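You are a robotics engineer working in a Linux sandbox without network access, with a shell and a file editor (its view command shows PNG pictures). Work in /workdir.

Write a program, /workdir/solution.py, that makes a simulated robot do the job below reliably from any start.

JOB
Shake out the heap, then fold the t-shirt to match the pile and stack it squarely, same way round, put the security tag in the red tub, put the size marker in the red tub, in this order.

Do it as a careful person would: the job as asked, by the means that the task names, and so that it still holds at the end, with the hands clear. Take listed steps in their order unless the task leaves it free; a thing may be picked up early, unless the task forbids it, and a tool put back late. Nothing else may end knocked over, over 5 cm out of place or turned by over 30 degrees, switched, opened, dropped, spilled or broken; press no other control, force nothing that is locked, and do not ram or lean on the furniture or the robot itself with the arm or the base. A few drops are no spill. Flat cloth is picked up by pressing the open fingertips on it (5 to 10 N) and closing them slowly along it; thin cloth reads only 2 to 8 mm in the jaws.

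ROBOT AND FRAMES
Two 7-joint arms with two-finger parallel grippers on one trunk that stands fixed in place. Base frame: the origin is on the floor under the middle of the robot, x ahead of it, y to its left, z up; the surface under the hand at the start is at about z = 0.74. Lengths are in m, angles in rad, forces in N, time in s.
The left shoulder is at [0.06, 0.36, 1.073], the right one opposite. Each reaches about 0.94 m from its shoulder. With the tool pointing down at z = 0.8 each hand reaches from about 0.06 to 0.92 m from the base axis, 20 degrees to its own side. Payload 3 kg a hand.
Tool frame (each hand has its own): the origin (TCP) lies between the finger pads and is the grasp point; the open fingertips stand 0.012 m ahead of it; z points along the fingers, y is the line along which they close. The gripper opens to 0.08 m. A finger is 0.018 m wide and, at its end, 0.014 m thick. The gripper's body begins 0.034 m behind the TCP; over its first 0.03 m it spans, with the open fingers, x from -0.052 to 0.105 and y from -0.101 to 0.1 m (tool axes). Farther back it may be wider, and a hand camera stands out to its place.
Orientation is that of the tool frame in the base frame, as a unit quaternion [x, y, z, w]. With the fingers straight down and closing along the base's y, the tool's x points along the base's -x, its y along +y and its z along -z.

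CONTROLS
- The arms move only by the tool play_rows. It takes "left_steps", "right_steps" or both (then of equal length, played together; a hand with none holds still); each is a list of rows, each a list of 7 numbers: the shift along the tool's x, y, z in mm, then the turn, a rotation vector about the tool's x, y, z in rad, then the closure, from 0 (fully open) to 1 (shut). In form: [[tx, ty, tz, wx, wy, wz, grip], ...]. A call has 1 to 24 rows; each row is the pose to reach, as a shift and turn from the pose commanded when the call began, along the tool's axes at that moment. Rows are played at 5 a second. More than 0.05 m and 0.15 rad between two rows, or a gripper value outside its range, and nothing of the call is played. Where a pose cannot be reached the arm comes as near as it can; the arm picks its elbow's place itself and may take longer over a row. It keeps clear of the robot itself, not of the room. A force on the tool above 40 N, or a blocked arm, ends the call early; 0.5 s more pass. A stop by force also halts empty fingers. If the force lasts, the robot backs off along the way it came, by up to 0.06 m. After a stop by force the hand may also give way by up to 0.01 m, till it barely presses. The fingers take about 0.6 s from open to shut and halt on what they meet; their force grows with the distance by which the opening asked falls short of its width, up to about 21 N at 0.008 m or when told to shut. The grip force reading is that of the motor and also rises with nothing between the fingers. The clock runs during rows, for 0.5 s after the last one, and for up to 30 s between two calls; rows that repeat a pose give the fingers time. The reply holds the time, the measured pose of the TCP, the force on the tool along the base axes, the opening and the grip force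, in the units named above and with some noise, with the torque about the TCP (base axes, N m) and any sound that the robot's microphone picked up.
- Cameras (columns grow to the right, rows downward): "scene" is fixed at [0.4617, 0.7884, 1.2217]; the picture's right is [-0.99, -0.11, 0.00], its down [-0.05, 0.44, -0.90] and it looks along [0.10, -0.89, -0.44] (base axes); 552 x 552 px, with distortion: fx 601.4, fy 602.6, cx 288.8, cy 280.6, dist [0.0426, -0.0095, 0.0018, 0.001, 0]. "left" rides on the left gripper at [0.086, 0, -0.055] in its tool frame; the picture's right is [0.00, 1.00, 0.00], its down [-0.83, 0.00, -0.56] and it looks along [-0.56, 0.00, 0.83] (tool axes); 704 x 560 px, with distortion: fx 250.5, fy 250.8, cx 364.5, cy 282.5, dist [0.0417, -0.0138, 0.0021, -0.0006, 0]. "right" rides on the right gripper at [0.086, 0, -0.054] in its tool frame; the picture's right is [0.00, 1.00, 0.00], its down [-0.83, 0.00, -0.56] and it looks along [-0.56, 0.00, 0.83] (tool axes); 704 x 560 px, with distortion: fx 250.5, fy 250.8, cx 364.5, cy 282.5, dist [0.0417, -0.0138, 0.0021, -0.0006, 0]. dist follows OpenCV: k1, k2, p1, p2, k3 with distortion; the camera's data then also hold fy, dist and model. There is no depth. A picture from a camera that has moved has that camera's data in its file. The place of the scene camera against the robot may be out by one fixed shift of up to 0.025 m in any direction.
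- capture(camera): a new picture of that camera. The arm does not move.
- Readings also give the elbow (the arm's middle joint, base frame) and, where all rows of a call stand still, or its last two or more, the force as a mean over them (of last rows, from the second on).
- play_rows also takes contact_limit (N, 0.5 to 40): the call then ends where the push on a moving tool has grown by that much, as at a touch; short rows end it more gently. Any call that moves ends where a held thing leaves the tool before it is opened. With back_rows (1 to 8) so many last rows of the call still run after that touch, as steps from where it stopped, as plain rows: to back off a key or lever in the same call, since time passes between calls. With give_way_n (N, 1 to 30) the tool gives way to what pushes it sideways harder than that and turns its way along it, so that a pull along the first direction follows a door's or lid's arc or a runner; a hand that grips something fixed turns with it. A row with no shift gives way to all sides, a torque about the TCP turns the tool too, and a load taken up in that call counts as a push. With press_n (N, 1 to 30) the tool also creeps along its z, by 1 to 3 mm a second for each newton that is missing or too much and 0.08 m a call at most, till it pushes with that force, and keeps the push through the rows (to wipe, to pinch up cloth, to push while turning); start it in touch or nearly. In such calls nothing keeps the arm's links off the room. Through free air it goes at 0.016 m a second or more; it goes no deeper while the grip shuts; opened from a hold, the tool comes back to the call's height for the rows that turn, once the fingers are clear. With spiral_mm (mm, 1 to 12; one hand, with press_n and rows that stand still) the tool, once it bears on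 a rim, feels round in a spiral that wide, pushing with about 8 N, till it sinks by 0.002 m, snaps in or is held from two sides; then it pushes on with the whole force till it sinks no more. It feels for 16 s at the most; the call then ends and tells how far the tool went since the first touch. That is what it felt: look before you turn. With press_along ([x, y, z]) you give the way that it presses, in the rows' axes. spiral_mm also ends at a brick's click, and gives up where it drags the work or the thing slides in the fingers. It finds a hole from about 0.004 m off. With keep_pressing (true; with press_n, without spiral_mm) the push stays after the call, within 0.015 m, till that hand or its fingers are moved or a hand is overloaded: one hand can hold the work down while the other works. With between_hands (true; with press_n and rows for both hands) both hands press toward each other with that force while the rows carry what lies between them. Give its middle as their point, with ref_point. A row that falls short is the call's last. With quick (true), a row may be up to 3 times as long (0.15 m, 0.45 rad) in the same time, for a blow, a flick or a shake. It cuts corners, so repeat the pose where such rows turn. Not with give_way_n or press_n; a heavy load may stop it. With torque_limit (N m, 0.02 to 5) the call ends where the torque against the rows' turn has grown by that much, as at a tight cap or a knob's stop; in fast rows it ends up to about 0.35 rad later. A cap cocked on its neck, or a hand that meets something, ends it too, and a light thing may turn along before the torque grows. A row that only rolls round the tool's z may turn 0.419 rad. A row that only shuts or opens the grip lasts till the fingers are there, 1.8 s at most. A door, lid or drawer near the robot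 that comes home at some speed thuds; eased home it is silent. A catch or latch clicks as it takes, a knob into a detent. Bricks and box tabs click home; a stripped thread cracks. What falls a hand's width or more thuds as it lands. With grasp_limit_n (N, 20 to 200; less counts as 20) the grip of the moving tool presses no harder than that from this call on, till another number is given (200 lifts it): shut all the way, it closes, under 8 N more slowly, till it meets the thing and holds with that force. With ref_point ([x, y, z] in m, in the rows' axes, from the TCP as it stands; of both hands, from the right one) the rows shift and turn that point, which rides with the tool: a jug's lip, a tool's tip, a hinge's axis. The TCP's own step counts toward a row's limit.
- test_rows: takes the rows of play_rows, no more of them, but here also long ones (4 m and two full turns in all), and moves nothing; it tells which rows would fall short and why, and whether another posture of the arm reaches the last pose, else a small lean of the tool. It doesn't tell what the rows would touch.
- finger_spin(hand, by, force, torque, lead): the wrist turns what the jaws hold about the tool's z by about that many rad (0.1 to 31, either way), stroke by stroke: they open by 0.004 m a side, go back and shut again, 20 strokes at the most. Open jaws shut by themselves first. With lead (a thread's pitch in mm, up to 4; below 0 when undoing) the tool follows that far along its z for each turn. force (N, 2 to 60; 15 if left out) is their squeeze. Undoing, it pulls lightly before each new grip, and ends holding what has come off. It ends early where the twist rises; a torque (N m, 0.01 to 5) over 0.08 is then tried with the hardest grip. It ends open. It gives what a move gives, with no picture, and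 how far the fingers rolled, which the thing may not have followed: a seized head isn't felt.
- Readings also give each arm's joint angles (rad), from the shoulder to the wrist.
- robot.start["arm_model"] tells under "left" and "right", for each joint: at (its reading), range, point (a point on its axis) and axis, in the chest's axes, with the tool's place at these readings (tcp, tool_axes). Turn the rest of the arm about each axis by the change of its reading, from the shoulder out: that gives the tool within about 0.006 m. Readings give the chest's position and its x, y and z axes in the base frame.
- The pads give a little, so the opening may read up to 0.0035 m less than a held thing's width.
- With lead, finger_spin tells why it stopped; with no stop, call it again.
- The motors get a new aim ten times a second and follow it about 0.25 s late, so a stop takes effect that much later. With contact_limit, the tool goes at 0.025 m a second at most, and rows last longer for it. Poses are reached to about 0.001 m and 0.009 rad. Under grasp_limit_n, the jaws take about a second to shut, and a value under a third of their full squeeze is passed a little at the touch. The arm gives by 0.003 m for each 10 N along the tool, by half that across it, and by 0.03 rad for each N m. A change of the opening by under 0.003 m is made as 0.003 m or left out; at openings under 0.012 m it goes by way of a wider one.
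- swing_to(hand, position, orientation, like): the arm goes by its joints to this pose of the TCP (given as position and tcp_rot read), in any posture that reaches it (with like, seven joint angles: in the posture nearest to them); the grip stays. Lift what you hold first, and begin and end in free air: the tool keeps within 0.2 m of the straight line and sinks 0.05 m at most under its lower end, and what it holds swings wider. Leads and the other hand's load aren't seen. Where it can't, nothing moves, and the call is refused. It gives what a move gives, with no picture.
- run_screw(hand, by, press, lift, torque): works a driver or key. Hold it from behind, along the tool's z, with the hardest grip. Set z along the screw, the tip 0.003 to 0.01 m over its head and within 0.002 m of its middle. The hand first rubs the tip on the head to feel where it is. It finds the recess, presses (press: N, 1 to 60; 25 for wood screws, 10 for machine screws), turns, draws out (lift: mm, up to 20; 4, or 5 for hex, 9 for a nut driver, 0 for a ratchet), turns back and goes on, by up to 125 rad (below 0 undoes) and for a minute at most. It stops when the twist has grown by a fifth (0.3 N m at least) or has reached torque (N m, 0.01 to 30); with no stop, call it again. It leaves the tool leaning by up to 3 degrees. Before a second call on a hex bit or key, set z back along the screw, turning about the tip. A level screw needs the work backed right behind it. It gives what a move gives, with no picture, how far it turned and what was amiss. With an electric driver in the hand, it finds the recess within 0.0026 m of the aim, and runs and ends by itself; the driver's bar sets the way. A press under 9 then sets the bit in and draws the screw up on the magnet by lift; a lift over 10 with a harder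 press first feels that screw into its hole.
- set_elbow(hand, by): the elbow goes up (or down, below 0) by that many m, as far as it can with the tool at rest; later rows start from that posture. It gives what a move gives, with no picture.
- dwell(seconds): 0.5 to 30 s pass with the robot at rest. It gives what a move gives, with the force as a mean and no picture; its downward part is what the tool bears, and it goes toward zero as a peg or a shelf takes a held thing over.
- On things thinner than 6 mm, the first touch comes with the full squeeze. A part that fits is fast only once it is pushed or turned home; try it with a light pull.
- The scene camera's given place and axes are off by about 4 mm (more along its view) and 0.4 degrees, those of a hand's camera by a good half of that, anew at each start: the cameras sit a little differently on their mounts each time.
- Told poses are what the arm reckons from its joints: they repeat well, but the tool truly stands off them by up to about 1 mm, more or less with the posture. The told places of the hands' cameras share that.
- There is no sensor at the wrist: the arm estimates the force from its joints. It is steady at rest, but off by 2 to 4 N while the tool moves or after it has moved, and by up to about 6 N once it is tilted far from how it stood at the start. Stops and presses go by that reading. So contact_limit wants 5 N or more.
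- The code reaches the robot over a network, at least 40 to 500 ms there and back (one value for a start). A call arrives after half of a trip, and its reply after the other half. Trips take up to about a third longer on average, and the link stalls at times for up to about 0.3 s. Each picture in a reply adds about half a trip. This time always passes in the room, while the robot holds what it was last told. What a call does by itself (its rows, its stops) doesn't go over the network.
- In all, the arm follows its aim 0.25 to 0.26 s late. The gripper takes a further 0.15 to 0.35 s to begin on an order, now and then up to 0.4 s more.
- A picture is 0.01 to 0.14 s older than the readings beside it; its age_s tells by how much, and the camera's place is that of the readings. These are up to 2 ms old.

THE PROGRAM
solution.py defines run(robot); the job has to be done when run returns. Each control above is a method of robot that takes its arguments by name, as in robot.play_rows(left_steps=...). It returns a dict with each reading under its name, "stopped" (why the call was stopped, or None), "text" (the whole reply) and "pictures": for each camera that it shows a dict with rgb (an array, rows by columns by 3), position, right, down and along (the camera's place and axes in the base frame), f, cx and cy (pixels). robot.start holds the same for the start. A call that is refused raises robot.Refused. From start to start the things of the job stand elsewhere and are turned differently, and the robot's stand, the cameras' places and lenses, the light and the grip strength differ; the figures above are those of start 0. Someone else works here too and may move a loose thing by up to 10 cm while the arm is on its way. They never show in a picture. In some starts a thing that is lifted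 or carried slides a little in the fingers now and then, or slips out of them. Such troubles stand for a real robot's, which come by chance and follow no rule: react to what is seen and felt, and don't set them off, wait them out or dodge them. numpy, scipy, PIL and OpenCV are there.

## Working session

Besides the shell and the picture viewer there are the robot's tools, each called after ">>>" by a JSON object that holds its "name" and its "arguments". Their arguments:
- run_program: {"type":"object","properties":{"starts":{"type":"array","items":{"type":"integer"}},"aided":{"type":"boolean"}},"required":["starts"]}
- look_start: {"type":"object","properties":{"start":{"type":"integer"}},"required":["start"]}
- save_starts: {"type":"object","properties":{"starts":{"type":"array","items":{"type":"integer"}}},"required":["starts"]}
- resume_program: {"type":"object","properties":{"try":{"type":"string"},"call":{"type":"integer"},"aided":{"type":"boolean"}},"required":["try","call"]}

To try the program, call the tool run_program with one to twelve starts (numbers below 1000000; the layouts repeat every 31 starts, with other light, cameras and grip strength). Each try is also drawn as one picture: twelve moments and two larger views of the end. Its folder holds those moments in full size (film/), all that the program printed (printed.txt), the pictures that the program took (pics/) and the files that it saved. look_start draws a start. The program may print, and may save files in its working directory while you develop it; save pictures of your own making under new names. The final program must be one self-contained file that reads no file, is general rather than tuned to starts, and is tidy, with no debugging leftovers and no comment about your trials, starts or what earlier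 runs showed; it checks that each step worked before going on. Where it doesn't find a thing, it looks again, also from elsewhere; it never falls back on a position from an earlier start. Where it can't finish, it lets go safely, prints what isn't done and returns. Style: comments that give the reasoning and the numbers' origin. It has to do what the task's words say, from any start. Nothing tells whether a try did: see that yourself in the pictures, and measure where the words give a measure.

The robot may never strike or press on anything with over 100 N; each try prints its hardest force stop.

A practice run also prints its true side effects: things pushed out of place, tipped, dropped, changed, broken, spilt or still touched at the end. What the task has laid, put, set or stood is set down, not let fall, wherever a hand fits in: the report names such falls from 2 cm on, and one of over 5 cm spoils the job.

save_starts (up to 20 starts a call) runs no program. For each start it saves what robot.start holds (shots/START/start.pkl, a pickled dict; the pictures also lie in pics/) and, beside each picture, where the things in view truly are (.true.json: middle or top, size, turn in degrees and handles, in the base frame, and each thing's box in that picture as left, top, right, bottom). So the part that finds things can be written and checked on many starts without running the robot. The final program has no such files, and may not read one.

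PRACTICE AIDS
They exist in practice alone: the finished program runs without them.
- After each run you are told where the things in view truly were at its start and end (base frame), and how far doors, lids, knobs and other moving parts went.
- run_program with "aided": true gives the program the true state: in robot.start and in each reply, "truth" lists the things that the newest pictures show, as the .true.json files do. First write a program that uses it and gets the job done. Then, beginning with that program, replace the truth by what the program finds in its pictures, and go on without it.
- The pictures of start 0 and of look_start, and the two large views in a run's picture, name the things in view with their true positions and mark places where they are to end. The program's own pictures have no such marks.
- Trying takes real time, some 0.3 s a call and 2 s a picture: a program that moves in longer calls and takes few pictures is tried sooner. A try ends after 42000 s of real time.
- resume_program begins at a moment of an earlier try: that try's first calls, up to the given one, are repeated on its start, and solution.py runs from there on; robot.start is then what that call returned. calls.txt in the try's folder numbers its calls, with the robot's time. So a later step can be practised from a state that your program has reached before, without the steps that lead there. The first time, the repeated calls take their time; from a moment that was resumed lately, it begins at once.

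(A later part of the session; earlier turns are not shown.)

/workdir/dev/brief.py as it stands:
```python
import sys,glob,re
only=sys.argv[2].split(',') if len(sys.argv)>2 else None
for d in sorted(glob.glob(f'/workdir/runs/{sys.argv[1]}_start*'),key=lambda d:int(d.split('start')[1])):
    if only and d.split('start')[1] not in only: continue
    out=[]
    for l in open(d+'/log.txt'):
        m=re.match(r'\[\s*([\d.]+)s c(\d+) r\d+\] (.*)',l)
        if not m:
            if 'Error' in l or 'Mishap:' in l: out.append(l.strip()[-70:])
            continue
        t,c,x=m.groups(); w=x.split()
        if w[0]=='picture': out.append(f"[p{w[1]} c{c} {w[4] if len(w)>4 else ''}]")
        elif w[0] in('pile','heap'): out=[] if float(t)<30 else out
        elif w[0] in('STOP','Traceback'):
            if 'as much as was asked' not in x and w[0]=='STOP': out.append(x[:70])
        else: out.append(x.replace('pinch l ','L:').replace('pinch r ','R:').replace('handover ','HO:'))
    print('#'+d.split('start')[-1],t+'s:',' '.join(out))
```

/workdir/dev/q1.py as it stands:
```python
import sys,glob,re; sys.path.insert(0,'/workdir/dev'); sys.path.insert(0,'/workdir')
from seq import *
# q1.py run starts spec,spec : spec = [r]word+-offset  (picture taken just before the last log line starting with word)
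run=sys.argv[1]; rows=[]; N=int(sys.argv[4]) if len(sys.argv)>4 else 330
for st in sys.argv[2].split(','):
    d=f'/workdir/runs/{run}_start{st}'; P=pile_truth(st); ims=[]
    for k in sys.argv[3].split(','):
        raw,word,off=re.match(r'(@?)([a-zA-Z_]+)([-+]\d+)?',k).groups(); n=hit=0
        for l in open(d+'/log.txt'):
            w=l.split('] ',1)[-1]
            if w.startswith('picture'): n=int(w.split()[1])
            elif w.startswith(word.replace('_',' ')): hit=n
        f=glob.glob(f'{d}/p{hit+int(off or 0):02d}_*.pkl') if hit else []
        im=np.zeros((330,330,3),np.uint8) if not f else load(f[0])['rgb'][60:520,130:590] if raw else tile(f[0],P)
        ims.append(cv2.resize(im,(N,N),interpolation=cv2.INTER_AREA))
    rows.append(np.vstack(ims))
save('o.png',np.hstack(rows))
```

>>> {"name": "run_program", "arguments": {"starts": [62,64,69,78,82,63,65,88,76,73,75,66], "aided": true}}

```text
start 62: the program ran to its end; ended at 242 s after 121 calls; force stops 0; side effects: none; picture: runs/040_start62/film.png
truly, at the start (base frame, m): blue t-shirt middle [0.651, 0.367, 0.77], its own corners (two of the hem, then the upper outer ends) [[0.722, 0.375, 0.742], [0.667, 0.369, 0.741], [0.615, 0.469, 0.741], [0.711, 0.292, 0.741]], the middle of its top edge [0.564, 0.394, 0.744], 20% lying open; security tag middle [0.487, -0.125, 0.749], turned 162.0 degrees; red tub top [0.598, -0.12, 0.743], turned -91.0 degrees; size marker middle [0.468, -0.172, 0.75], turned -82.0 degrees; rim block pack middle [0.545, -0.499, 0.802], turned -85.0 degrees; folded blue t-shirt middle [0.577, 0.088, 0.771], turned -82.0 degrees; lint sheet pack middle [0.615, -0.499, 0.807], turned -86.0 degrees; folded blue t-shirt middle [0.589, 0.098, 0.75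], turned -84.0 degrees; lint sheet pack middle [0.545, -0.582, 0.807], turned -86.0 degrees; red tub middle [0.598, -0.12, 0.762], turned -91.0 degrees; rim block pack middle [0.615, -0.582, 0.802], turned -94.0 degrees; display hook middle [0.735, -0.44, 0.807], turned -90.0 degrees; display hook middle [0.735, -0.5, 0.807], turned -90.0 degrees
truly, at the end (base frame, m): blue t-shirt middle [0.55, 0.072, 0.792], its own corners (two of the hem, then the upper outer ends) [[0.667, 0.045, 0.792], [0.637, 0.177, 0.783], [0.6, 0.134, 0.782], [0.561, -0.004, 0.742]], the middle of its top edge [0.615, 0.097, 0.792], 29% lying open; security tag middle [0.487, -0.125, 0.749], turned 162.0 degrees; red tub top [0.598, -0.12, 0.743], turned -91.0 degrees; size marker middle [0.468, -0.172, 0.75], turned -82.0 degrees; rim block pack middle [0.545, -0.499, 0.802], turned -85.0 degrees; red tub middle [0.598, -0.12, 0.762], turned -91.0 degrees; lint sheet pack middle [0.615, -0.499, 0.807], turned -86.0 degrees; lint sheet pack middle [0.545, -0.582, 0.807], turned -86.0 degrees; rim block pack middle [0.615, -0.582, 0.802], turned -94.0 degrees; display hook middle [0.735, -0.44, 0.807], turned -90.0 degrees

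start 64: the program ran to its end; ended at 253 s after 112 calls; force stops 0; side effects: none; picture: runs/040_start64/film.png
truly, at the start (base frame, m): blue t-shirt middle [0.651, 0.318, 0.77], its own corners (two of the hem, then the upper outer ends) [[0.722, 0.326, 0.742], [0.666, 0.319, 0.741], [0.615, 0.419, 0.741], [0.711, 0.242, 0.741]], the middle of its top edge [0.564, 0.344, 0.744], 20% lying open; security tag middle [0.466, -0.219, 0.751], turned -52.0 degrees; red tub top [0.627, -0.203, 0.743], turned -103.0 degrees; size marker middle [0.475, -0.136, 0.75], turned -128.0 degrees; folded blue t-shirt middle [0.576, 0.023, 0.771], turned -88.0 degrees; lint sheet pack middle [0.615, -0.549, 0.807], turned -86.0 degrees; rim block pack middle [0.545, -0.549, 0.802], turned -85.0 degrees; display hook middle [0.735, -0.49, 0.807], turned -90.0 degrees; folded blue t-shirt middle [0.586, 0.028, 0.75], turned -90.0 degrees; red tub middle [0.627, -0.203, 0.762], turned -103.0 degrees; display hook middle [0.735, -0.55, 0.807], turned -90.0 degrees; lint sheet pack middle [0.545, -0.632, 0.807], turned -85.0 degrees; rim block pack middle [0.615, -0.632, 0.802], turned -94.0 degrees; display hook middle [0.735, -0.61, 0.807], turned -90.0 degrees
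truly, at the end (base frame, m): blue t-shirt middle [0.545, 0.026, 0.796], its own corners (two of the hem, then the upper outer ends) [[0.674, -0.059, 0.787], [0.66, 0.071, 0.794], [0.601, 0.04, 0.783], [0.424, -0.081, 0.745]], the middle of its top edge [0.617, 0.029, 0.811], 27% lying open; security tag middle [0.466, -0.219, 0.751], turned -52.0 degrees; red tub top [0.627, -0.203, 0.743], turned -103.0 degrees; size marker middle [0.475, -0.136, 0.75], turned -128.0 degrees; red tub middle [0.627, -0.203, 0.762], turned -103.0 degrees; rim block pack middle [0.545, -0.549, 0.802], turned -85.0 degrees; lint sheet pack middle [0.615, -0.549, 0.807], turned -86.0 degrees; folded blue t-shirt middle [0.576, 0.023, 0.771], turned -88.0 degrees; lint sheet pack middle [0.545, -0.632, 0.807], turned -85.0 degrees; folded blue t-shirt middle [0.586, 0.028, 0.75], turned -90.0 degrees

start 69: the program ran to its end; ended at 288 s after 127 calls; force stops 0; side effects: none; picture: runs/040_start69/film.png
truly, at the start (base frame, m): blue t-shirt middle [0.651, 0.318, 0.77], its own corners (two of the hem, then the upper outer ends) [[0.722, 0.326, 0.742], [0.666, 0.319, 0.741], [0.615, 0.419, 0.741], [0.711, 0.242, 0.741]], the middle of its top edge [0.564, 0.344, 0.744], 20% lying open; security tag middle [0.465, -0.202, 0.749], turned -98.0 degrees; red tub top [0.581, -0.146, 0.743], turned -92.0 degrees; size marker middle [0.5, -0.256, 0.75], turned -177.0 degrees; lint sheet pack middle [0.615, -0.549, 0.807], turned -86.0 degrees; rim block pack middle [0.545, -0.549, 0.802], turned -85.0 degrees; display hook middle [0.735, -0.49, 0.807], turned -90.0 degrees; folded blue t-shirt middle [0.571, 0.037, 0.771], turned -82.0 degrees; folded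 blue t-shirt middle [0.583, 0.047, 0.75], turned -85.0 degrees; display hook middle [0.735, -0.55, 0.807], turned -90.0 degrees; red tub middle [0.581, -0.146, 0.762], turned -92.0 degrees; lint sheet pack middle [0.545, -0.632, 0.807], turned -85.0 degrees; rim block pack middle [0.615, -0.632, 0.802], turned -94.0 degrees; display hook middle [0.735, -0.61, 0.807], turned -90.0 degrees
truly, at the end (base frame, m): blue t-shirt middle [0.559, 0.045, 0.799], its own corners (two of the hem, then the upper outer ends) [[0.655, -0.03, 0.783], [0.644, 0.114, 0.794], [0.609, 0.017, 0.783], [0.581, 0.073, 0.798]], the middle of its top edge [0.644, 0.045, 0.804], 23% lying open; security tag middle [0.465, -0.202, 0.749], turned -98.0 degrees; red tub top [0.581, -0.146, 0.743], turned -92.0 degrees; size marker middle [0.5, -0.256, 0.75], turned -177.0 degrees; red tub middle [0.581, -0.146, 0.762], turned -92.0 degrees; rim block pack middle [0.545, -0.549, 0.802], turned -85.0 degrees; lint sheet pack middle [0.615, -0.549, 0.807], turned -86.0 degrees; folded blue t-shirt middle [0.571, 0.037, 0.771], turned -82.0 degrees; lint sheet pack middle [0.545, -0.632, 0.807], turned -85.0 degrees

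start 78: the program ran to its end; ended at 249 s after 126 calls; force stops 0; side effects: none; picture: runs/040_start78/film.png
truly, at the start (base frame, m): blue t-shirt middle [0.651, 0.468, 0.77], its own corners (two of the hem, then the upper outer ends) [[0.722, 0.476, 0.742], [0.666, 0.469, 0.741], [0.615, 0.569, 0.741], [0.711, 0.392, 0.741]], the middle of its top edge [0.564, 0.494, 0.744], 20% lying open; security tag middle [0.464, -0.008, 0.749], turned 67.0 degrees; red tub top [0.634, -0.034, 0.743], turned -94.0 degrees; size marker middle [0.484, -0.105, 0.75], turned 106.0 degrees; folded blue t-shirt middle [0.571, 0.157, 0.771], turned -93.0 degrees; folded blue t-shirt middle [0.581, 0.157, 0.75], turned -96.0 degrees; rim block pack middle [0.545, -0.399, 0.802], turned -85.0 degrees; lint sheet pack middle [0.615, -0.399, 0.807], turned -86.0 degrees; lint sheet pack middle [0.545, -0.482, 0.807], turned -85.0 degrees; rim block pack middle [0.615, -0.482, 0.802], turned -94.0 degrees; display hook middle [0.735, -0.34, 0.807], turned -90.0 degrees; display hook middle [0.735, -0.4, 0.807], turned -90.0 degrees; red tub middle [0.634, -0.034, 0.762], turned -94.0 degrees; display hook middle [0.735, -0.46, 0.807], turned -90.0 degrees
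truly, at the end (base frame, m): blue t-shirt middle [0.568, 0.149, 0.796], its own corners (two of the hem, then the upper outer ends) [[0.668, 0.092, 0.783], [0.643, 0.165, 0.783], [0.636, 0.18, 0.782], [0.583, 0.176, 0.798]], the middle of its top edge [0.642, 0.155, 0.81], 25% lying open; security tag middle [0.464, -0.008, 0.749], turned 67.0 degrees; red tub top [0.634, -0.034, 0.743], turned -94.0 degrees; size marker middle [0.484, -0.105, 0.75], turned 106.0 degrees; rim block pack middle [0.545, -0.399, 0.802], turned -85.0 degrees; lint sheet pack middle [0.615, -0.399, 0.807], turned -86.0 degrees; lint sheet pack middle [0.545, -0.482, 0.807], turned -85.0 degrees; rim block pack middle [0.615, -0.482, 0.802], turned -94.0 degrees; display hook middle [0.735, -0.34, 0.807], turned -90.0 degrees; display hook middle [0.735, -0.4, 0.807], turned -90.0 degrees; red tub middle [0.634, -0.034, 0.762], turned -94.0 degrees; display hook middle [0.735, -0.46, 0.807], turned -90.0 degrees

start 82: the program ran to its end; ended at 274 s after 120 calls; force stops 0; side effects: none; picture: runs/040_start82/film.png
truly, at the start (base frame, m): blue t-shirt middle [0.651, 0.417, 0.77], its own corners (two of the hem, then the upper outer ends) [[0.722, 0.425, 0.742], [0.667, 0.419, 0.741], [0.615, 0.519, 0.741], [0.711, 0.342, 0.741]], the middle of its top edge [0.564, 0.444, 0.744], 20% lying open; security tag middle [0.513, -0.127, 0.749], turned 34.0 degrees; red tub top [0.654, -0.072, 0.743], turned -91.0 degrees; size marker middle [0.476, -0.061, 0.75], turned 10.0 degrees; folded blue t-shirt middle [0.587, 0.129, 0.771], turned -86.0 degrees; folded blue t-shirt middle [0.599, 0.136, 0.75], turned -89.0 degrees; rim block pack middle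 [0.545, -0.449, 0.802], turned -85.0 degrees; lint sheet pack middle [0.615, -0.449, 0.807], turned -86.0 degrees; red tub middle [0.654, -0.072, 0.762], turned -91.0 degrees; display hook middle [0.735, -0.39, 0.807], turned -90.0 degrees; lint sheet pack middle [0.545, -0.532, 0.807], turned -86.0 degrees; clothes basket middle [0.879, 0.043, 0.765], turned -91.0 degrees; display hook middle [0.735, -0.45, 0.807], turned -90.0 degrees; rim block pack middle [0.615, -0.532, 0.802], turned -94.0 degrees
truly, at the end (base frame, m): blue t-shirt middle [0.588, 0.139, 0.798], its own corners (two of the hem, then the upper outer ends) [[0.649, 0.026, 0.79], [0.664, 0.19, 0.783], [0.628, 0.113, 0.788], [0.592, 0.146, 0.787]], the middle of its top edge [0.667, 0.137, 0.804], 23% lying open; security tag middle [0.513, -0.127, 0.749], turned 34.0 degrees; red tub top [0.654, -0.072, 0.743], turned -91.0 degrees; size marker middle [0.476, -0.061, 0.75], turned 10.0 degrees; rim block pack middle [0.545, -0.449, 0.802], turned -85.0 degrees; lint sheet pack middle [0.615, -0.449, 0.807], turned -86.0 degrees; lint sheet pack middle [0.545, -0.532, 0.807], turned -86.0 degrees; rim block pack middle [0.615, -0.532, 0.802], turned -94.0 degrees; red tub middle [0.654, -0.072, 0.762], turned -91.0 degrees; display hook middle [0.735, -0.39, 0.807], turned -90.0 degrees; display hook middle [0.735, -0.45, 0.807], turned -90.0 degrees

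start 63: the program ran to its end; ended at 289 s after 133 calls; force stops 0; side effects: none; picture: runs/040_start63/film.png
truly, at the start (base frame, m): blue t-shirt middle [0.668, 0.393, 0.77], its own corners (two of the hem, then the upper outer ends) [[0.598, 0.385, 0.742], [0.653, 0.391, 0.741], [0.705, 0.291, 0.741], [0.609, 0.468, 0.741]], the middle of its top edge [0.755, 0.366, 0.744], 20% lying open; security tag middle [0.482, -0.1, 0.749], turned -159.0 degrees; red tub top [0.653, -0.163, 0.743], turned -90.0 degrees; size marker middle [0.545, -0.14, 0.75], turned 71.0 degrees; display hook middle [0.735, -0.44, 0.807], turned -90.0 degrees; lint sheet pack middle [0.615, -0.499, 0.807], turned -86.0 degrees; red tub middle [0.653, -0.163, 0.762], turned -90.0 degrees; rim block pack middle [0.545, -0.499, 0.802], turned -85.0 degrees; display hook middle [0.735, -0.5, 0.807], turned -90.0 degrees; folded blue t-shirt middle [0.571, 0.076, 0.771], turned -96.0 degrees; folded blue t-shirt middle [0.581, 0.074, 0.75], turned -98.0 degrees; display hook middle [0.735, -0.56, 0.807], turned -90.0 degrees; rim block pack middle [0.615, -0.582, 0.802], turned -94.0 degrees; lint sheet pack middle [0.545, -0.582, 0.807], turned -85.0 degrees
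truly, at the end (base frame, m): blue t-shirt middle [0.5, 0.108, 0.782], its own corners (two of the hem, then the upper outer ends) [[0.364, 0.231, 0.711], [0.507, 0.231, 0.749], [0.531, 0.072, 0.794], [0.46, 0.187, 0.79]], the middle of its top edge [0.629, 0.065, 0.8], 35% lying open; security tag middle [0.482, -0.1, 0.749], turned -159.0 degrees; red tub top [0.653, -0.163, 0.743], turned -90.0 degrees; size marker middle [0.545, -0.14, 0.75], turned 71.0 degrees; rim block pack middle [0.545, -0.499, 0.802], turned -85.0 degrees; lint sheet pack middle [0.615, -0.499, 0.807], turned -86.0 degrees; red tub middle [0.653, -0.163, 0.762], turned -90.0 degrees; lint sheet pack middle [0.545, -0.582, 0.807], turned -85.0 degrees; rim block pack middle [0.615, -0.582, 0.802], turned -94.0 degrees; display hook middle [0.735, -0.44, 0.807], turned -90.0 degrees

start 65: the program ran to its end; ended at 300 s after 131 calls; force stops 0; side effects: none; picture: runs/040_start65/film.png
truly, at the start (base frame, m): blue t-shirt middle [0.668, 0.493, 0.77], its own corners (two of the hem, then the upper outer ends) [[0.598, 0.485, 0.742], [0.653, 0.491, 0.741], [0.705, 0.391, 0.741], [0.609, 0.568, 0.741]], the middle of its top edge [0.755, 0.466, 0.744], 20% lying open; security tag middle [0.533, -0.047, 0.749], turned 75.0 degrees; red tub top [0.65, -0.057, 0.743], turned -85.0 degrees; size marker middle [0.549, -0.12, 0.75], turned -116.0 degrees; folded blue t-shirt middle [0.576, 0.174, 0.771], turned -79.0 degrees; lint sheet pack middle [0.615, -0.399, 0.807], turned -86.0 degrees; display hook middle [0.735, -0.34, 0.807], turned -90.0 degrees; folded blue t-shirt middle [0.587, 0.186, 0.75], turned -82.0 degrees; rim block pack middle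 [0.545, -0.399, 0.802], turned -85.0 degrees; display hook middle [0.735, -0.4, 0.807], turned -90.0 degrees; rim block pack middle [0.615, -0.482, 0.802], turned -94.0 degrees; lint sheet pack middle [0.545, -0.482, 0.807], turned -85.0 degrees; display hook middle [0.735, -0.46, 0.807], turned -90.0 degrees; red tub middle [0.65, -0.057, 0.762], turned -85.0 degrees; clothes basket middle [0.882, 0.107, 0.765], turned -87.0 degrees
truly, at the end (base frame, m): blue t-shirt middle [0.543, 0.2, 0.79], its own corners (two of the hem, then the upper outer ends) [[0.568, 0.335, 0.742], [0.545, 0.293, 0.751], [0.572, 0.203, 0.796], [0.559, 0.245, 0.789]], the middle of its top edge [0.639, 0.199, 0.804], 31% lying open; security tag middle [0.533, -0.047, 0.749], turned 75.0 degrees; red tub top [0.65, -0.057, 0.743], turned -85.0 degrees; size marker middle [0.549, -0.12, 0.75], turned -116.0 degrees; rim block pack middle [0.545, -0.399, 0.802], turned -85.0 degrees; lint sheet pack middle [0.615, -0.399, 0.807], turned -86.0 degrees; lint sheet pack middle [0.545, -0.482, 0.807], turned -85.0 degrees; rim block pack middle [0.615, -0.482, 0.802], turned -94.0 degrees; display hook middle [0.735, -0.34, 0.807], turned -90.0 degrees; display hook middle [0.735, -0.4, 0.807], turned -90.0 degrees; red tub middle [0.65, -0.057, 0.762], turned -85.0 degrees; display hook middle [0.735, -0.46, 0.807], turned -90.0 degrees

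start 88: the program ran to its end; ended at 273 s after 128 calls; force stops 0; side effects: none; picture: runs/040_start88/film.png
truly, at the start (base frame, m): blue t-shirt middle [0.668, 0.393, 0.77], its own corners (two of the hem, then the upper outer ends) [[0.598, 0.385, 0.742], [0.653, 0.391, 0.741], [0.705, 0.291, 0.741], [0.609, 0.468, 0.741]], the middle of its top edge [0.755, 0.366, 0.744], 20% lying open; security tag middle [0.52, -0.115, 0.749], turned 163.0 degrees; red tub top [0.647, -0.145, 0.743], turned -93.0 degrees; size marker middle [0.513, -0.182, 0.75], turned -146.0 degrees; folded blue t-shirt middle [0.58, 0.041, 0.771], turned -89.0 degrees; folded blue t-shirt middle [0.59, 0.045, 0.75], turned -91.0 degrees; rim block pack middle [0.545, -0.499, 0.802], turned -85.0 degrees; lint sheet pack middle [0.615, -0.499, 0.807], turned -86.0 degrees; lint sheet pack middle [0.545, -0.582, 0.807], turned -85.0 degrees; rim block pack middle [0.615, -0.582, 0.802], turned -94.0 degrees; display hook middle [0.735, -0.44, 0.807], turned -90.0 degrees; red tub middle [0.647, -0.145, 0.762], turned -93.0 degrees; display hook middle [0.735, -0.5, 0.807], turned -90.0 degrees; display hook middle [0.735, -0.56, 0.807], turned -90.0 degrees; clothes basket middle [0.876, 0.006, 0.765], turned -97.0 degrees
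truly, at the end (base frame, m): blue t-shirt middle [0.532, 0.077, 0.786], its own corners (two of the hem, then the upper outer ends) [[0.522, 0.238, 0.748], [0.548, 0.2, 0.748], [0.549, 0.08, 0.804], [0.559, 0.077, 0.785]], the middle of its top edge [0.67, 0.037, 0.787], 33% lying open; security tag middle [0.52, -0.115, 0.749], turned 163.0 degrees; red tub top [0.647, -0.145, 0.743], turned -93.0 degrees; size marker middle [0.513, -0.182, 0.75], turned -146.0 degrees; rim block pack middle [0.545, -0.499, 0.802], turned -85.0 degrees; lint sheet pack middle [0.615, -0.499, 0.807], turned -86.0 degrees; red tub middle [0.647, -0.145, 0.762], turned -93.0 degrees; lint sheet pack middle [0.545, -0.582, 0.807], turned -85.0 degrees; rim block pack middle [0.615, -0.582, 0.802], turned -94.0 degrees; display hook middle [0.735, -0.44, 0.807], turned -90.0 degrees; folded blue t-shirt middle [0.58, 0.041, 0.771], turned -89.0 degrees

start 76: the program ran to its end; ended at 276 s after 128 calls; force stops 0; side effects: none; picture: runs/040_start76/film.png
truly, at the start (base frame, m): blue t-shirt middle [0.669, 0.293, 0.77], its own corners (two of the hem, then the upper outer ends) [[0.598, 0.285, 0.742], [0.653, 0.291, 0.741], [0.705, 0.191, 0.741], [0.609, 0.368, 0.741]], the middle of its top edge [0.755, 0.266, 0.744], 20% lying open; security tag middle [0.482, -0.199, 0.749], turned 93.0 degrees; red tub top [0.655, -0.247, 0.743], turned -81.0 degrees; size marker middle [0.552, -0.274, 0.75], turned 7.0 degrees; folded blue t-shirt middle [0.582, -0.05, 0.771], turned -85.0 degrees; folded blue t-shirt middle [0.594, -0.042, 0.75], turned -87.0 degrees; red tub middle [0.655, -0.247, 0.762], turned -81.0 degrees; rim block pack middle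 [0.545, -0.599, 0.802], turned -85.0 degrees; lint sheet pack middle [0.615, -0.599, 0.807], turned -86.0 degrees
truly, at the end (base frame, m): blue t-shirt middle [0.539, -0.025, 0.788], its own corners (two of the hem, then the upper outer ends) [[0.525, 0.111, 0.742], [0.508, 0.054, 0.766], [0.564, -0.001, 0.8], [0.568, 0.02, 0.79]], the middle of its top edge [0.678, -0.034, 0.783], 31% lying open; security tag middle [0.482, -0.199, 0.749], turned 93.0 degrees; red tub top [0.655, -0.247, 0.743], turned -81.0 degrees; size marker middle [0.552, -0.274, 0.75], turned 7.0 degrees; red tub middle [0.655, -0.247, 0.762], turned -81.0 degrees; folded blue t-shirt middle [0.582, -0.05, 0.771], turned -85.0 degrees; folded blue t-shirt middle [0.594, -0.042, 0.75], turned -87.0 degrees; rim block pack middle [0.545, -0.599, 0.802], turned -85.0 degrees; lint sheet pack middle [0.615, -0.599, 0.807], turned -86.0 degrees

start 73: the program ran to its end; ended at 252 s after 105 calls; force stops 0; side effects: none; picture: runs/040_start73/film.png
truly, at the start (base frame, m): blue t-shirt middle [0.668, 0.393, 0.77], its own corners (two of the hem, then the upper outer ends) [[0.598, 0.385, 0.742], [0.653, 0.391, 0.741], [0.705, 0.291, 0.741], [0.609, 0.468, 0.741]], the middle of its top edge [0.755, 0.366, 0.744], 20% lying open; security tag middle [0.519, -0.183, 0.749], turned 98.0 degrees; red tub top [0.652, -0.127, 0.743], turned -102.0 degrees; size marker middle [0.54, -0.104, 0.75], turned 45.0 degrees; folded blue t-shirt middle [0.579, 0.122, 0.771], turned -82.0 degrees; rim block pack middle [0.545, -0.499, 0.802], turned -85.0 degrees; lint sheet pack middle [0.615, -0.499, 0.807], turned -86.0 degrees; folded blue t-shirt middle [0.59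, 0.132, 0.75], turned -85.0 degrees; display hook middle [0.735, -0.44, 0.807], turned -90.0 degrees; red tub middle [0.652, -0.127, 0.762], turned -102.0 degrees; lint sheet pack middle [0.545, -0.582, 0.807], turned -85.0 degrees; display hook middle [0.735, -0.5, 0.807], turned -90.0 degrees; rim block pack middle [0.615, -0.582, 0.802], turned -94.0 degrees; display hook middle [0.735, -0.56, 0.807], turned -90.0 degrees; clothes basket middle [0.885, -0.009, 0.765], turned -95.0 degrees
truly, at the end (base frame, m): blue t-shirt middle [0.602, 0.487, 0.753], its own corners (two of the hem, then the upper outer ends) [[0.486, 0.534, 0.772], [0.728, 0.513, 0.758], [0.571, 0.549, 0.75], [0.521, 0.474, 0.759]], the middle of its top edge [0.467, 0.54, 0.742], 34% lying open; security tag middle [0.519, -0.183, 0.749], turned 98.0 degrees; red tub top [0.652, -0.127, 0.743], turned -102.0 degrees; size marker middle [0.54, -0.104, 0.75], turned 45.0 degrees; rim block pack middle [0.545, -0.499, 0.802], turned -85.0 degrees; lint sheet pack middle [0.615, -0.499, 0.807], turned -86.0 degrees; red tub middle [0.652, -0.127, 0.762], turned -102.0 degrees; lint sheet pack middle [0.545, -0.582, 0.807], turned -85.0 degrees; folded blue t-shirt middle [0.579, 0.122, 0.771], turned -82.0 degrees; folded blue t-shirt middle [0.59, 0.132, 0.75], turned -85.0 degrees; rim block pack middle [0.615, -0.582, 0.802], turned -94.0 degrees; display hook middle [0.735, -0.44, 0.807], turned -90.0 degrees

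start 75: the program ran to its end; ended at 297 s after 128 calls; force stops 0; side effects: none; picture: runs/040_start75/film.png
truly, at the start (base frame, m): blue t-shirt middle [0.669, 0.293, 0.77], its own corners (two of the hem, then the upper outer ends) [[0.598, 0.285, 0.742], [0.653, 0.291, 0.741], [0.705, 0.191, 0.741], [0.609, 0.368, 0.741]], the middle of its top edge [0.755, 0.266, 0.744], 20% lying open; security tag middle [0.596, -0.206, 0.749], turned -172.0 degrees; red tub top [0.626, -0.321, 0.743], turned 93.0 degrees; size marker middle [0.482, -0.253, 0.75], turned -22.0 degrees; folded blue t-shirt middle [0.583, -0.065, 0.771], turned -84.0 degrees; folded blue t-shirt middle [0.594, -0.057, 0.75], turned -87.0 degrees; rim block pack middle [0.545, -0.599, 0.802], turned -85.0 degrees; red tub middle [0.626, -0.321, 0.762], turned 93.0 degrees; clothes basket middle [0.866, -0.087, 0.765], turned -91.0 degrees; lint sheet pack middle [0.615, -0.599, 0.807], turned -86.0 degrees; lint sheet pack middle [0.545, -0.682, 0.807], turned -85.0 degrees
truly, at the end (base frame, m): blue t-shirt middle [0.538, -0.042, 0.787], its own corners (two of the hem, then the upper outer ends) [[0.456, 0.023, 0.742], [0.539, 0.053, 0.745], [0.58, -0.029, 0.808], [0.571, -0.091, 0.79]], the middle of its top edge [0.68, -0.04, 0.783], 33% lying open; security tag middle [0.596, -0.206, 0.749], turned -172.0 degrees; red tub top [0.626, -0.321, 0.743], turned 93.0 degrees; size marker middle [0.482, -0.253, 0.75], turned -22.0 degrees; red tub middle [0.626, -0.321, 0.762], turned 93.0 degrees; folded blue t-shirt middle [0.583, -0.065, 0.771], turned -84.0 degrees; folded blue t-shirt middle [0.594, -0.057, 0.75], turned -87.0 degrees; rim block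 pack middle [0.545, -0.599, 0.802], turned -85.0 degrees; lint sheet pack middle [0.615, -0.599, 0.807], turned -86.0 degrees

start 66: the program ran to its end; ended at 275 s after 120 calls; force stops 0; side effects: none; picture: runs/040_start66/film.png
truly, at the start (base frame, m): blue t-shirt middle [0.669, 0.493, 0.77], its own corners (two of the hem, then the upper outer ends) [[0.598, 0.485, 0.742], [0.653, 0.491, 0.741], [0.705, 0.391, 0.741], [0.609, 0.568, 0.741]], the middle of its top edge [0.756, 0.466, 0.744], 20% lying open; security tag middle [0.517, -0.007, 0.751], turned -64.0 degrees; red tub top [0.577, -0.137, 0.743], turned -158.0 degrees; size marker middle [0.467, 0.004, 0.75], turned -133.0 degrees; lint sheet pack middle [0.615, -0.399, 0.807], turned -86.0 degrees; rim block pack middle [0.545, -0.399, 0.802], turned -85.0 degrees; display hook middle [0.735, -0.34, 0.807], turned -90.0 degrees; lint sheet pack middle [0.545, -0.482, 0.807], turned -86.0 degrees; rim block pack middle [0.615, -0.482, 0.802], turned -94.0 degrees; display hook middle [0.735, -0.4, 0.807], turned -90.0 degrees; red tub middle [0.577, -0.137, 0.762], turned -158.0 degrees; folded blue t-shirt middle [0.567, 0.143, 0.771], turned -88.0 degrees; display hook middle [0.735, -0.46, 0.807], turned -90.0 degrees; folded blue t-shirt middle [0.577, 0.148, 0.75], turned -90.0 degrees
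truly, at the end (base frame, m): blue t-shirt middle [0.516, 0.169, 0.787], its own corners (two of the hem, then the upper outer ends) [[0.485, 0.293, 0.751], [0.512, 0.252, 0.759], [0.54, 0.167, 0.815], [0.511, 0.132, 0.802]], the middle of its top edge [0.653, 0.156, 0.783], 33% lying open; security tag middle [0.517, -0.007, 0.751], turned -64.0 degrees; red tub top [0.577, -0.137, 0.743], turned -158.0 degrees; size marker middle [0.467, 0.004, 0.75], turned -133.0 degrees; rim block pack middle [0.545, -0.399, 0.802], turned -85.0 degrees; lint sheet pack middle [0.615, -0.399, 0.807], turned -86.0 degrees; lint sheet pack middle [0.545, -0.482, 0.807], turned -86.0 degrees; red tub middle [0.577, -0.137, 0.762], turned -158.0 degrees; rim block pack middle [0.615, -0.482, 0.802], turned -94.0 degrees; display hook middle [0.735, -0.34, 0.807], turned -90.0 degrees; display hook middle [0.735, -0.4, 0.807], turned -90.0 degrees; display hook middle [0.735, -0.46, 0.807], turned -90.0 degrees
```

```bash
cd /workdir; python3 dev/brief.py 040 62,64,69,78,82 | sed 's/\[p\([0-9]*\) c[0-9]* [0-9.]*\]/p\1/g; s/hang {[^}]*}//; s/laid {[^}]*}//; s/end {.*//' ; python3 dev/q1.py 040 62,64,69,78,82 seams-2,seams-1,seams+1,seams+2,stack-1 300
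```

```text
#62 242.0s: p4 L:s3:0 g2.4 HO:g4.2 p5 L:h1:1/s2:6 g3.0 taut 0.33 0.417  p6 wide area 0.08 depths 0.17 0.21 hem 0.062 L:s2:1 g2.7 taut 0.32 0.414  p7 wide area 0.089 depths 0.24 0.2 hem -0.0 p8 hem -0.0 [0.458 0.364] [0.616 0.618] R:h0:1 g3.0 L:h1:1 g3.6 p9 p10 p11 fit 0.051 [0.427 0.539] -0.37 area 0.071 stroke [0.59 0.51] [0.02 0.02] 0.25 p12 fit 0.075 [0.435 0.528] -0.25 area 0.075 p13 seams 0.025 0.065 h0-left neck [0.442 0.532] shoulder 1 0.19 [0.33 0.23] shoulder -1 0.201 [ 0.35 -0.2 ] L:s3:1 g3.0 p14 profile 1 0.139 [-100, -100, 79, 91, 94, 94] L:s2:4 g3.9 p15 profile -1 0.103 [-100, -100, 100, 109, 112, 117] p16 p17 packet 0.03 skew -0.26 size 0.202 0.205 off [0.068 0.087] edge 0.42 stroke [0.55 0.51] [-0.06 -0.06] 0.26 p18 packet 0.042 skew 0.02 size 0.194 0.2 off [ 0.001 -0.001] edge 0.42 p19 p20 packet gaps 0.0048 0.0048 p21  p22  p23 p24 stack 0.045 0.24 0.235 0.81 seam 0.117 p25 
#64 252.4s: p5 L:s3:0 g2.4 HO:g5.0 p6 L:s2:1/h1:5 g3.0 taut 0.33 0.413  p7 wide area 0.11 depths 0.26 0.26 hem 0.001 p8 hem 0.001 [0.43  0.354] [0.558 0.636] R:h0:1 g3.2 L:h1:1 g2.6 p9 p10 p11 fit 0.073 [0.419 0.526] -0.32 area 0.075 stroke [0.58 0.5 ] [0.02 0.02] 0.25 p12 fit 0.073 [0.423 0.505] -0.15 area 0.08 p13 seams 0.022 0.049 h0-right neck [0.435 0.521] shoulder 1 0.195 [0.33 0.24] shoulder -1 0.19 [ 0.32 -0.23] L:s3:1 g2.9 p14 profile 1 0.143 [-100, -100, 88, 96, 100, 101] L:s2:1/h1:7 g3.7 p15 profile -1 0.133 [-100, -100, 84, 90, 94, 95] p16 p17 packet 0.017 skew -0.2 size 0.214 0.192 off [0.055 0.054] edge 0.419 stroke [0.54 0.49] [-0.05 -0.03] 0.2 p18 packet 0.034 skew 0.02 size 0.21 0.192 off [0.002 0.003] edge 0.419 p19 p20 packet gaps 0.0088 0.0035 p21  p22  p23 p24 stack 0.044 0.254 0.197 0.83 seam 0.137 p25 
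#69 286.9s: p5 L:s3:0 g2.6 HO:g6.7 p6 L:h1:4/s2:6 g3.3 taut 0.34 0.42  p7 wide area 0.091 depths 0.19 0.2 hem 0.062 L:s2:0 g3.0 taut 0.35 0.419  p8 wide area 0.105 depths 0.26 0.25 hem 0.001 p9 hem -0.0 [0.444 0.366] [0.572 0.644] R:h0:0 g3.0 L:h1:1 g2.6 p10 p11 p12 fit 0.07 [0.415 0.53 ] -0.32 area 0.079 stroke [0.58 0.51] [0.02 0.02] 0.25 p13 fit 0.113 [0.417 0.511] -0.2 area 0.085 stroke [0.58 0.51] [0.   0.02] 0.2 p14 fit 0.114 [0.425 0.505] -0.02 area 0.085 p15 seams 0.066 0.162 h0-left neck [0.435 0.51 ] shoulder 1 0.195 [0.32 0.24] shoulder -1 0.201 [ 0.31 -0.25] L:s3:0 g2.2 p16 profile 1 0.153 [-100, -100, 85, 95, 99, 100] L:s2:0 g2.6 p17 profile -1 0.166 [-100, -100, 86, 92, 95, 98] p18 p19 packet 0.013 skew -0.06 size 0.216 0.193 off [0.059 0.06 ] edge 0.414 stroke [0.54 0.51] [-0.06 -0.05] 0.06 p20 packet 0.022 skew 0.02 size 0.206 0.188 off [-0.001 -0.005] edge 0.414 p21 p22 packet gaps 0.0096 0.0048 p23  p24  p25 p26 stack 0.013 0.218 0.208 0.87 seam 0.073 p27 
#78 249.2s: p5 L:s3:0 g2.5 HO:g4.7 p6 L:h1:1 g4.3 taut 0.33 0.412  p7 wide area 0.085 depths 0.2 0.24 hem 0.052 L:s2:0 g2.9 taut 0.34 0.415  p8 wide area 0.088 depths 0.24 0.22 hem -0.0 p9 hem -0.0 [0.46  0.354] [0.596 0.626] R:h0:0 g3.6 L:h1:1 g2.9 p10 p11 p12 fit 0.057 [0.411 0.526] -0.32 area 0.076 stroke [0.57 0.5 ] [0.03 0.03] 0.25 p13 fit 0.07 [0.429 0.523] -0.2 area 0.081 stroke [0.59 0.52] [0.   0.05] 0.2 p14 fit 0.069 [0.437 0.535] 0.03 area 0.081 p15 seams 0.062 0.154 h0-left neck [0.442 0.54 ] shoulder 1 0.201 [0.32 0.23] shoulder -1 0.207 [ 0.35 -0.21] L:s3:0 g3.2 p16 profile 1 0.144 [-100, -100, 90, 92, 93, 96] L:s2:4/h1:6 g3.6 p17 profile -1 0.107 [-100, -100, 83, 99, 103, 106] p18 p19 packet 0.017 skew 0.02 size 0.22 0.195 off [0.064 0.091] edge 0.417 stroke [0.55 0.55] [-0.06 -0.09] -0.02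 p20 packet 0.022 skew -0.02 size 0.196 0.195 off [-0.006 -0.005] edge 0.422 p21 p22 packet gaps 0.0083 0.009 p23  p24  p25 p26 stack 0.019 0.232 0.2 0.9 seam 0.009 p27 
#82 273.8s: p4 L:s3:1 g2.6 HO:g6.7 p5 L:h1:1 g2.9 taut 0.35 0.416  p6 wide area 0.091 depths 0.22 0.24 hem 0.049 L:s2:1 g2.6 taut 0.35 0.415  p7 wide area 0.097 depths 0.25 0.24 hem 0.0 p8 hem -0.0 [0.452 0.366] [0.58  0.636] R:h0:1 g3.8 L:h1:2 g6.1 p9 p10 p11 fit 0.071 [0.419 0.522] -0.32 area 0.071 stroke [0.58 0.5 ] [0.02 0.02] 0.25 p12 fit 0.074 [0.436 0.502] -0.17 area 0.075 p13 seams 0.016 0.021 h0-right neck [0.443 0.506] shoulder 1 0.191 [0.33 0.23] shoulder -1 0.182 [ 0.33 -0.21] L:s3:2 g2.6 p14 profile 1 0.137 [-100, -100, 19, 96, 100, 100] L:s2:2/h1:7 g3.8 p15 profile -1 0.123 [-100, -100, 88, 96, 96, 99] p16 p17 packet 0.029 skew -0.2 size 0.208 0.206 off [0.057 0.054] edge 0.422 stroke [0.54 0.49] [-0.06 -0.03] 0.2 p18 packet 0.043 skew 0.02 size 0.185 0.198 off [-0.003 -0.001] edge 0.425 p19 p20 packet gaps 0.0093 0.0038 p21  p22  p23 p24 stack 0.023 0.218 0.203 0.89 seam 0.045 p25 
```

View /workdir/dev/o.png

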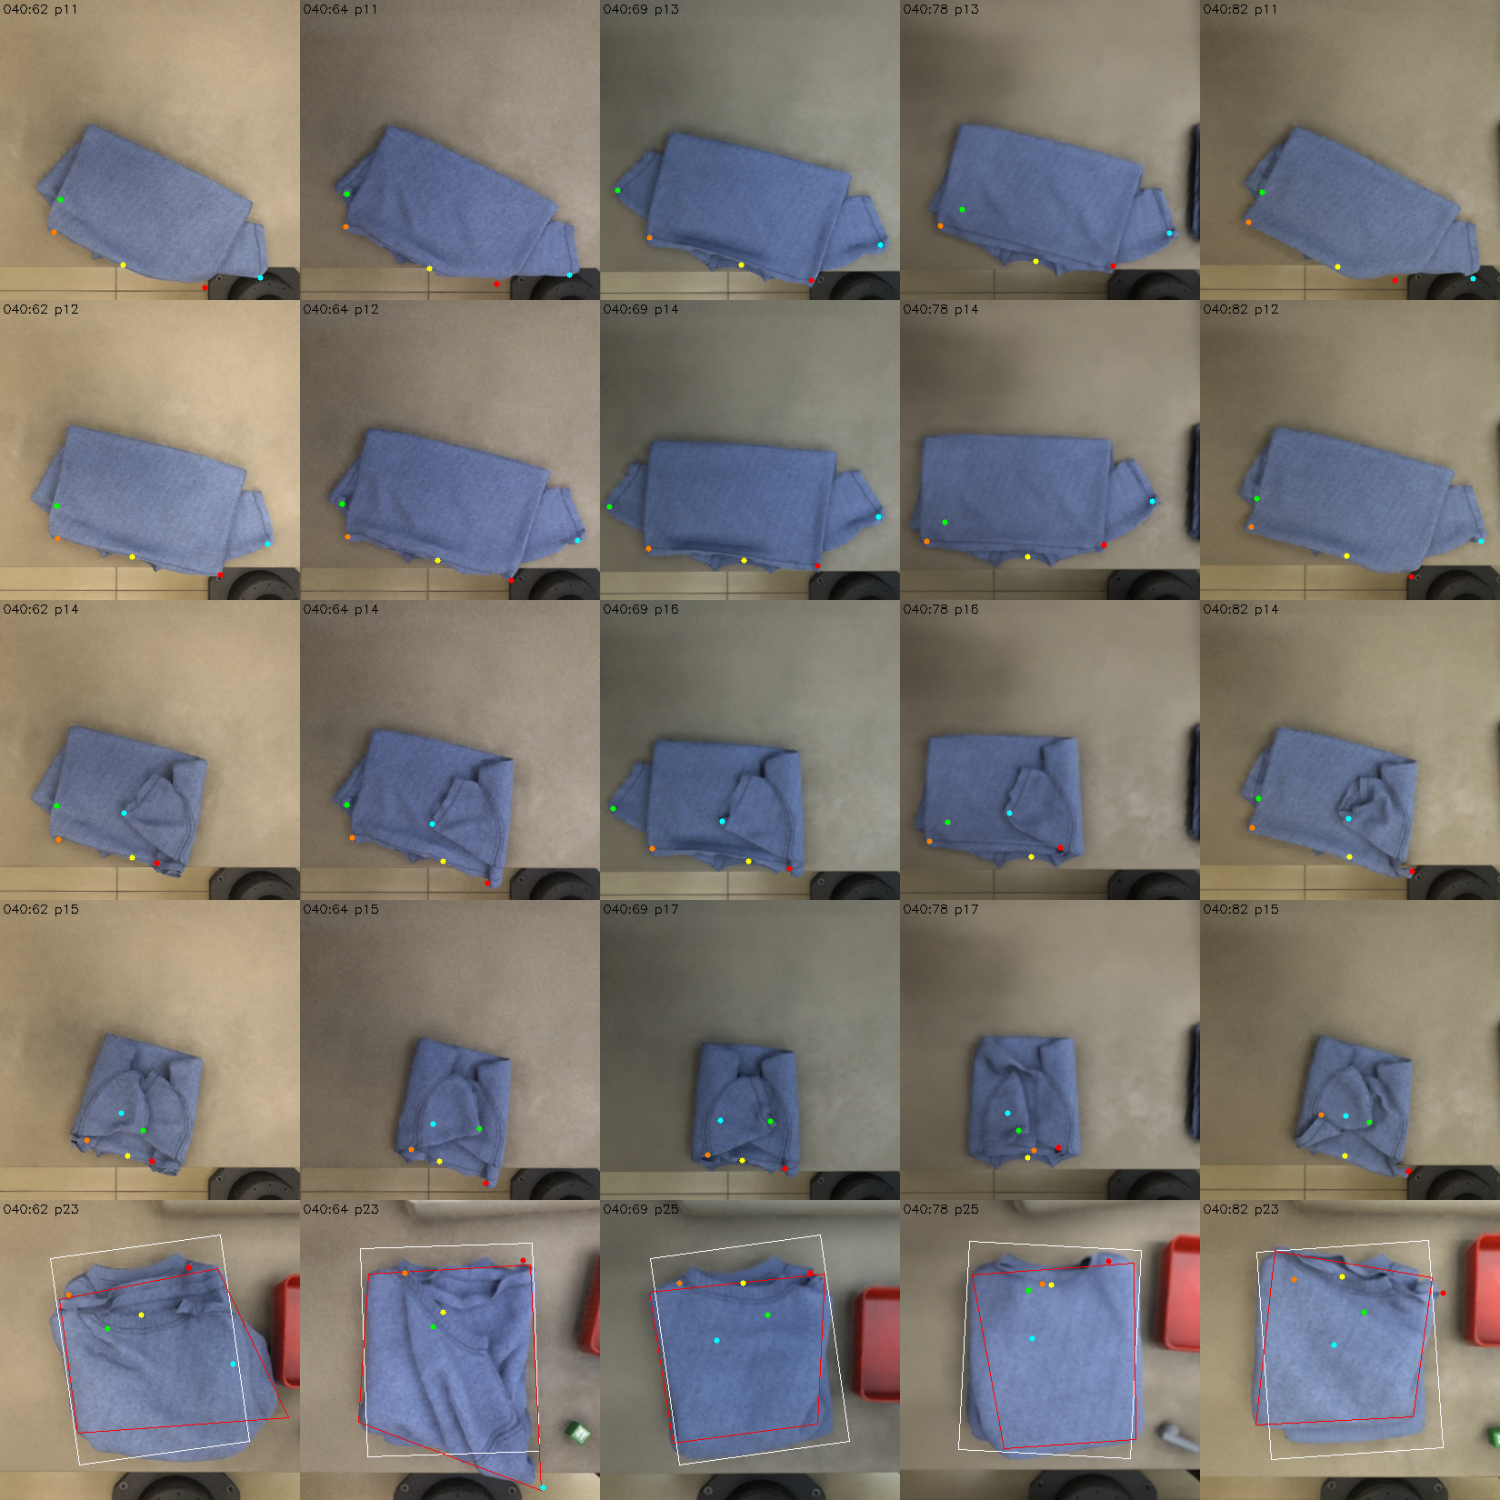

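```bash
cd /workdir; python3 dev/q1.py 040 62,64,69,78,82 @hang-3,@hang-2,@hang-1,@hang,@laid 320
```

```text
(no output)
```

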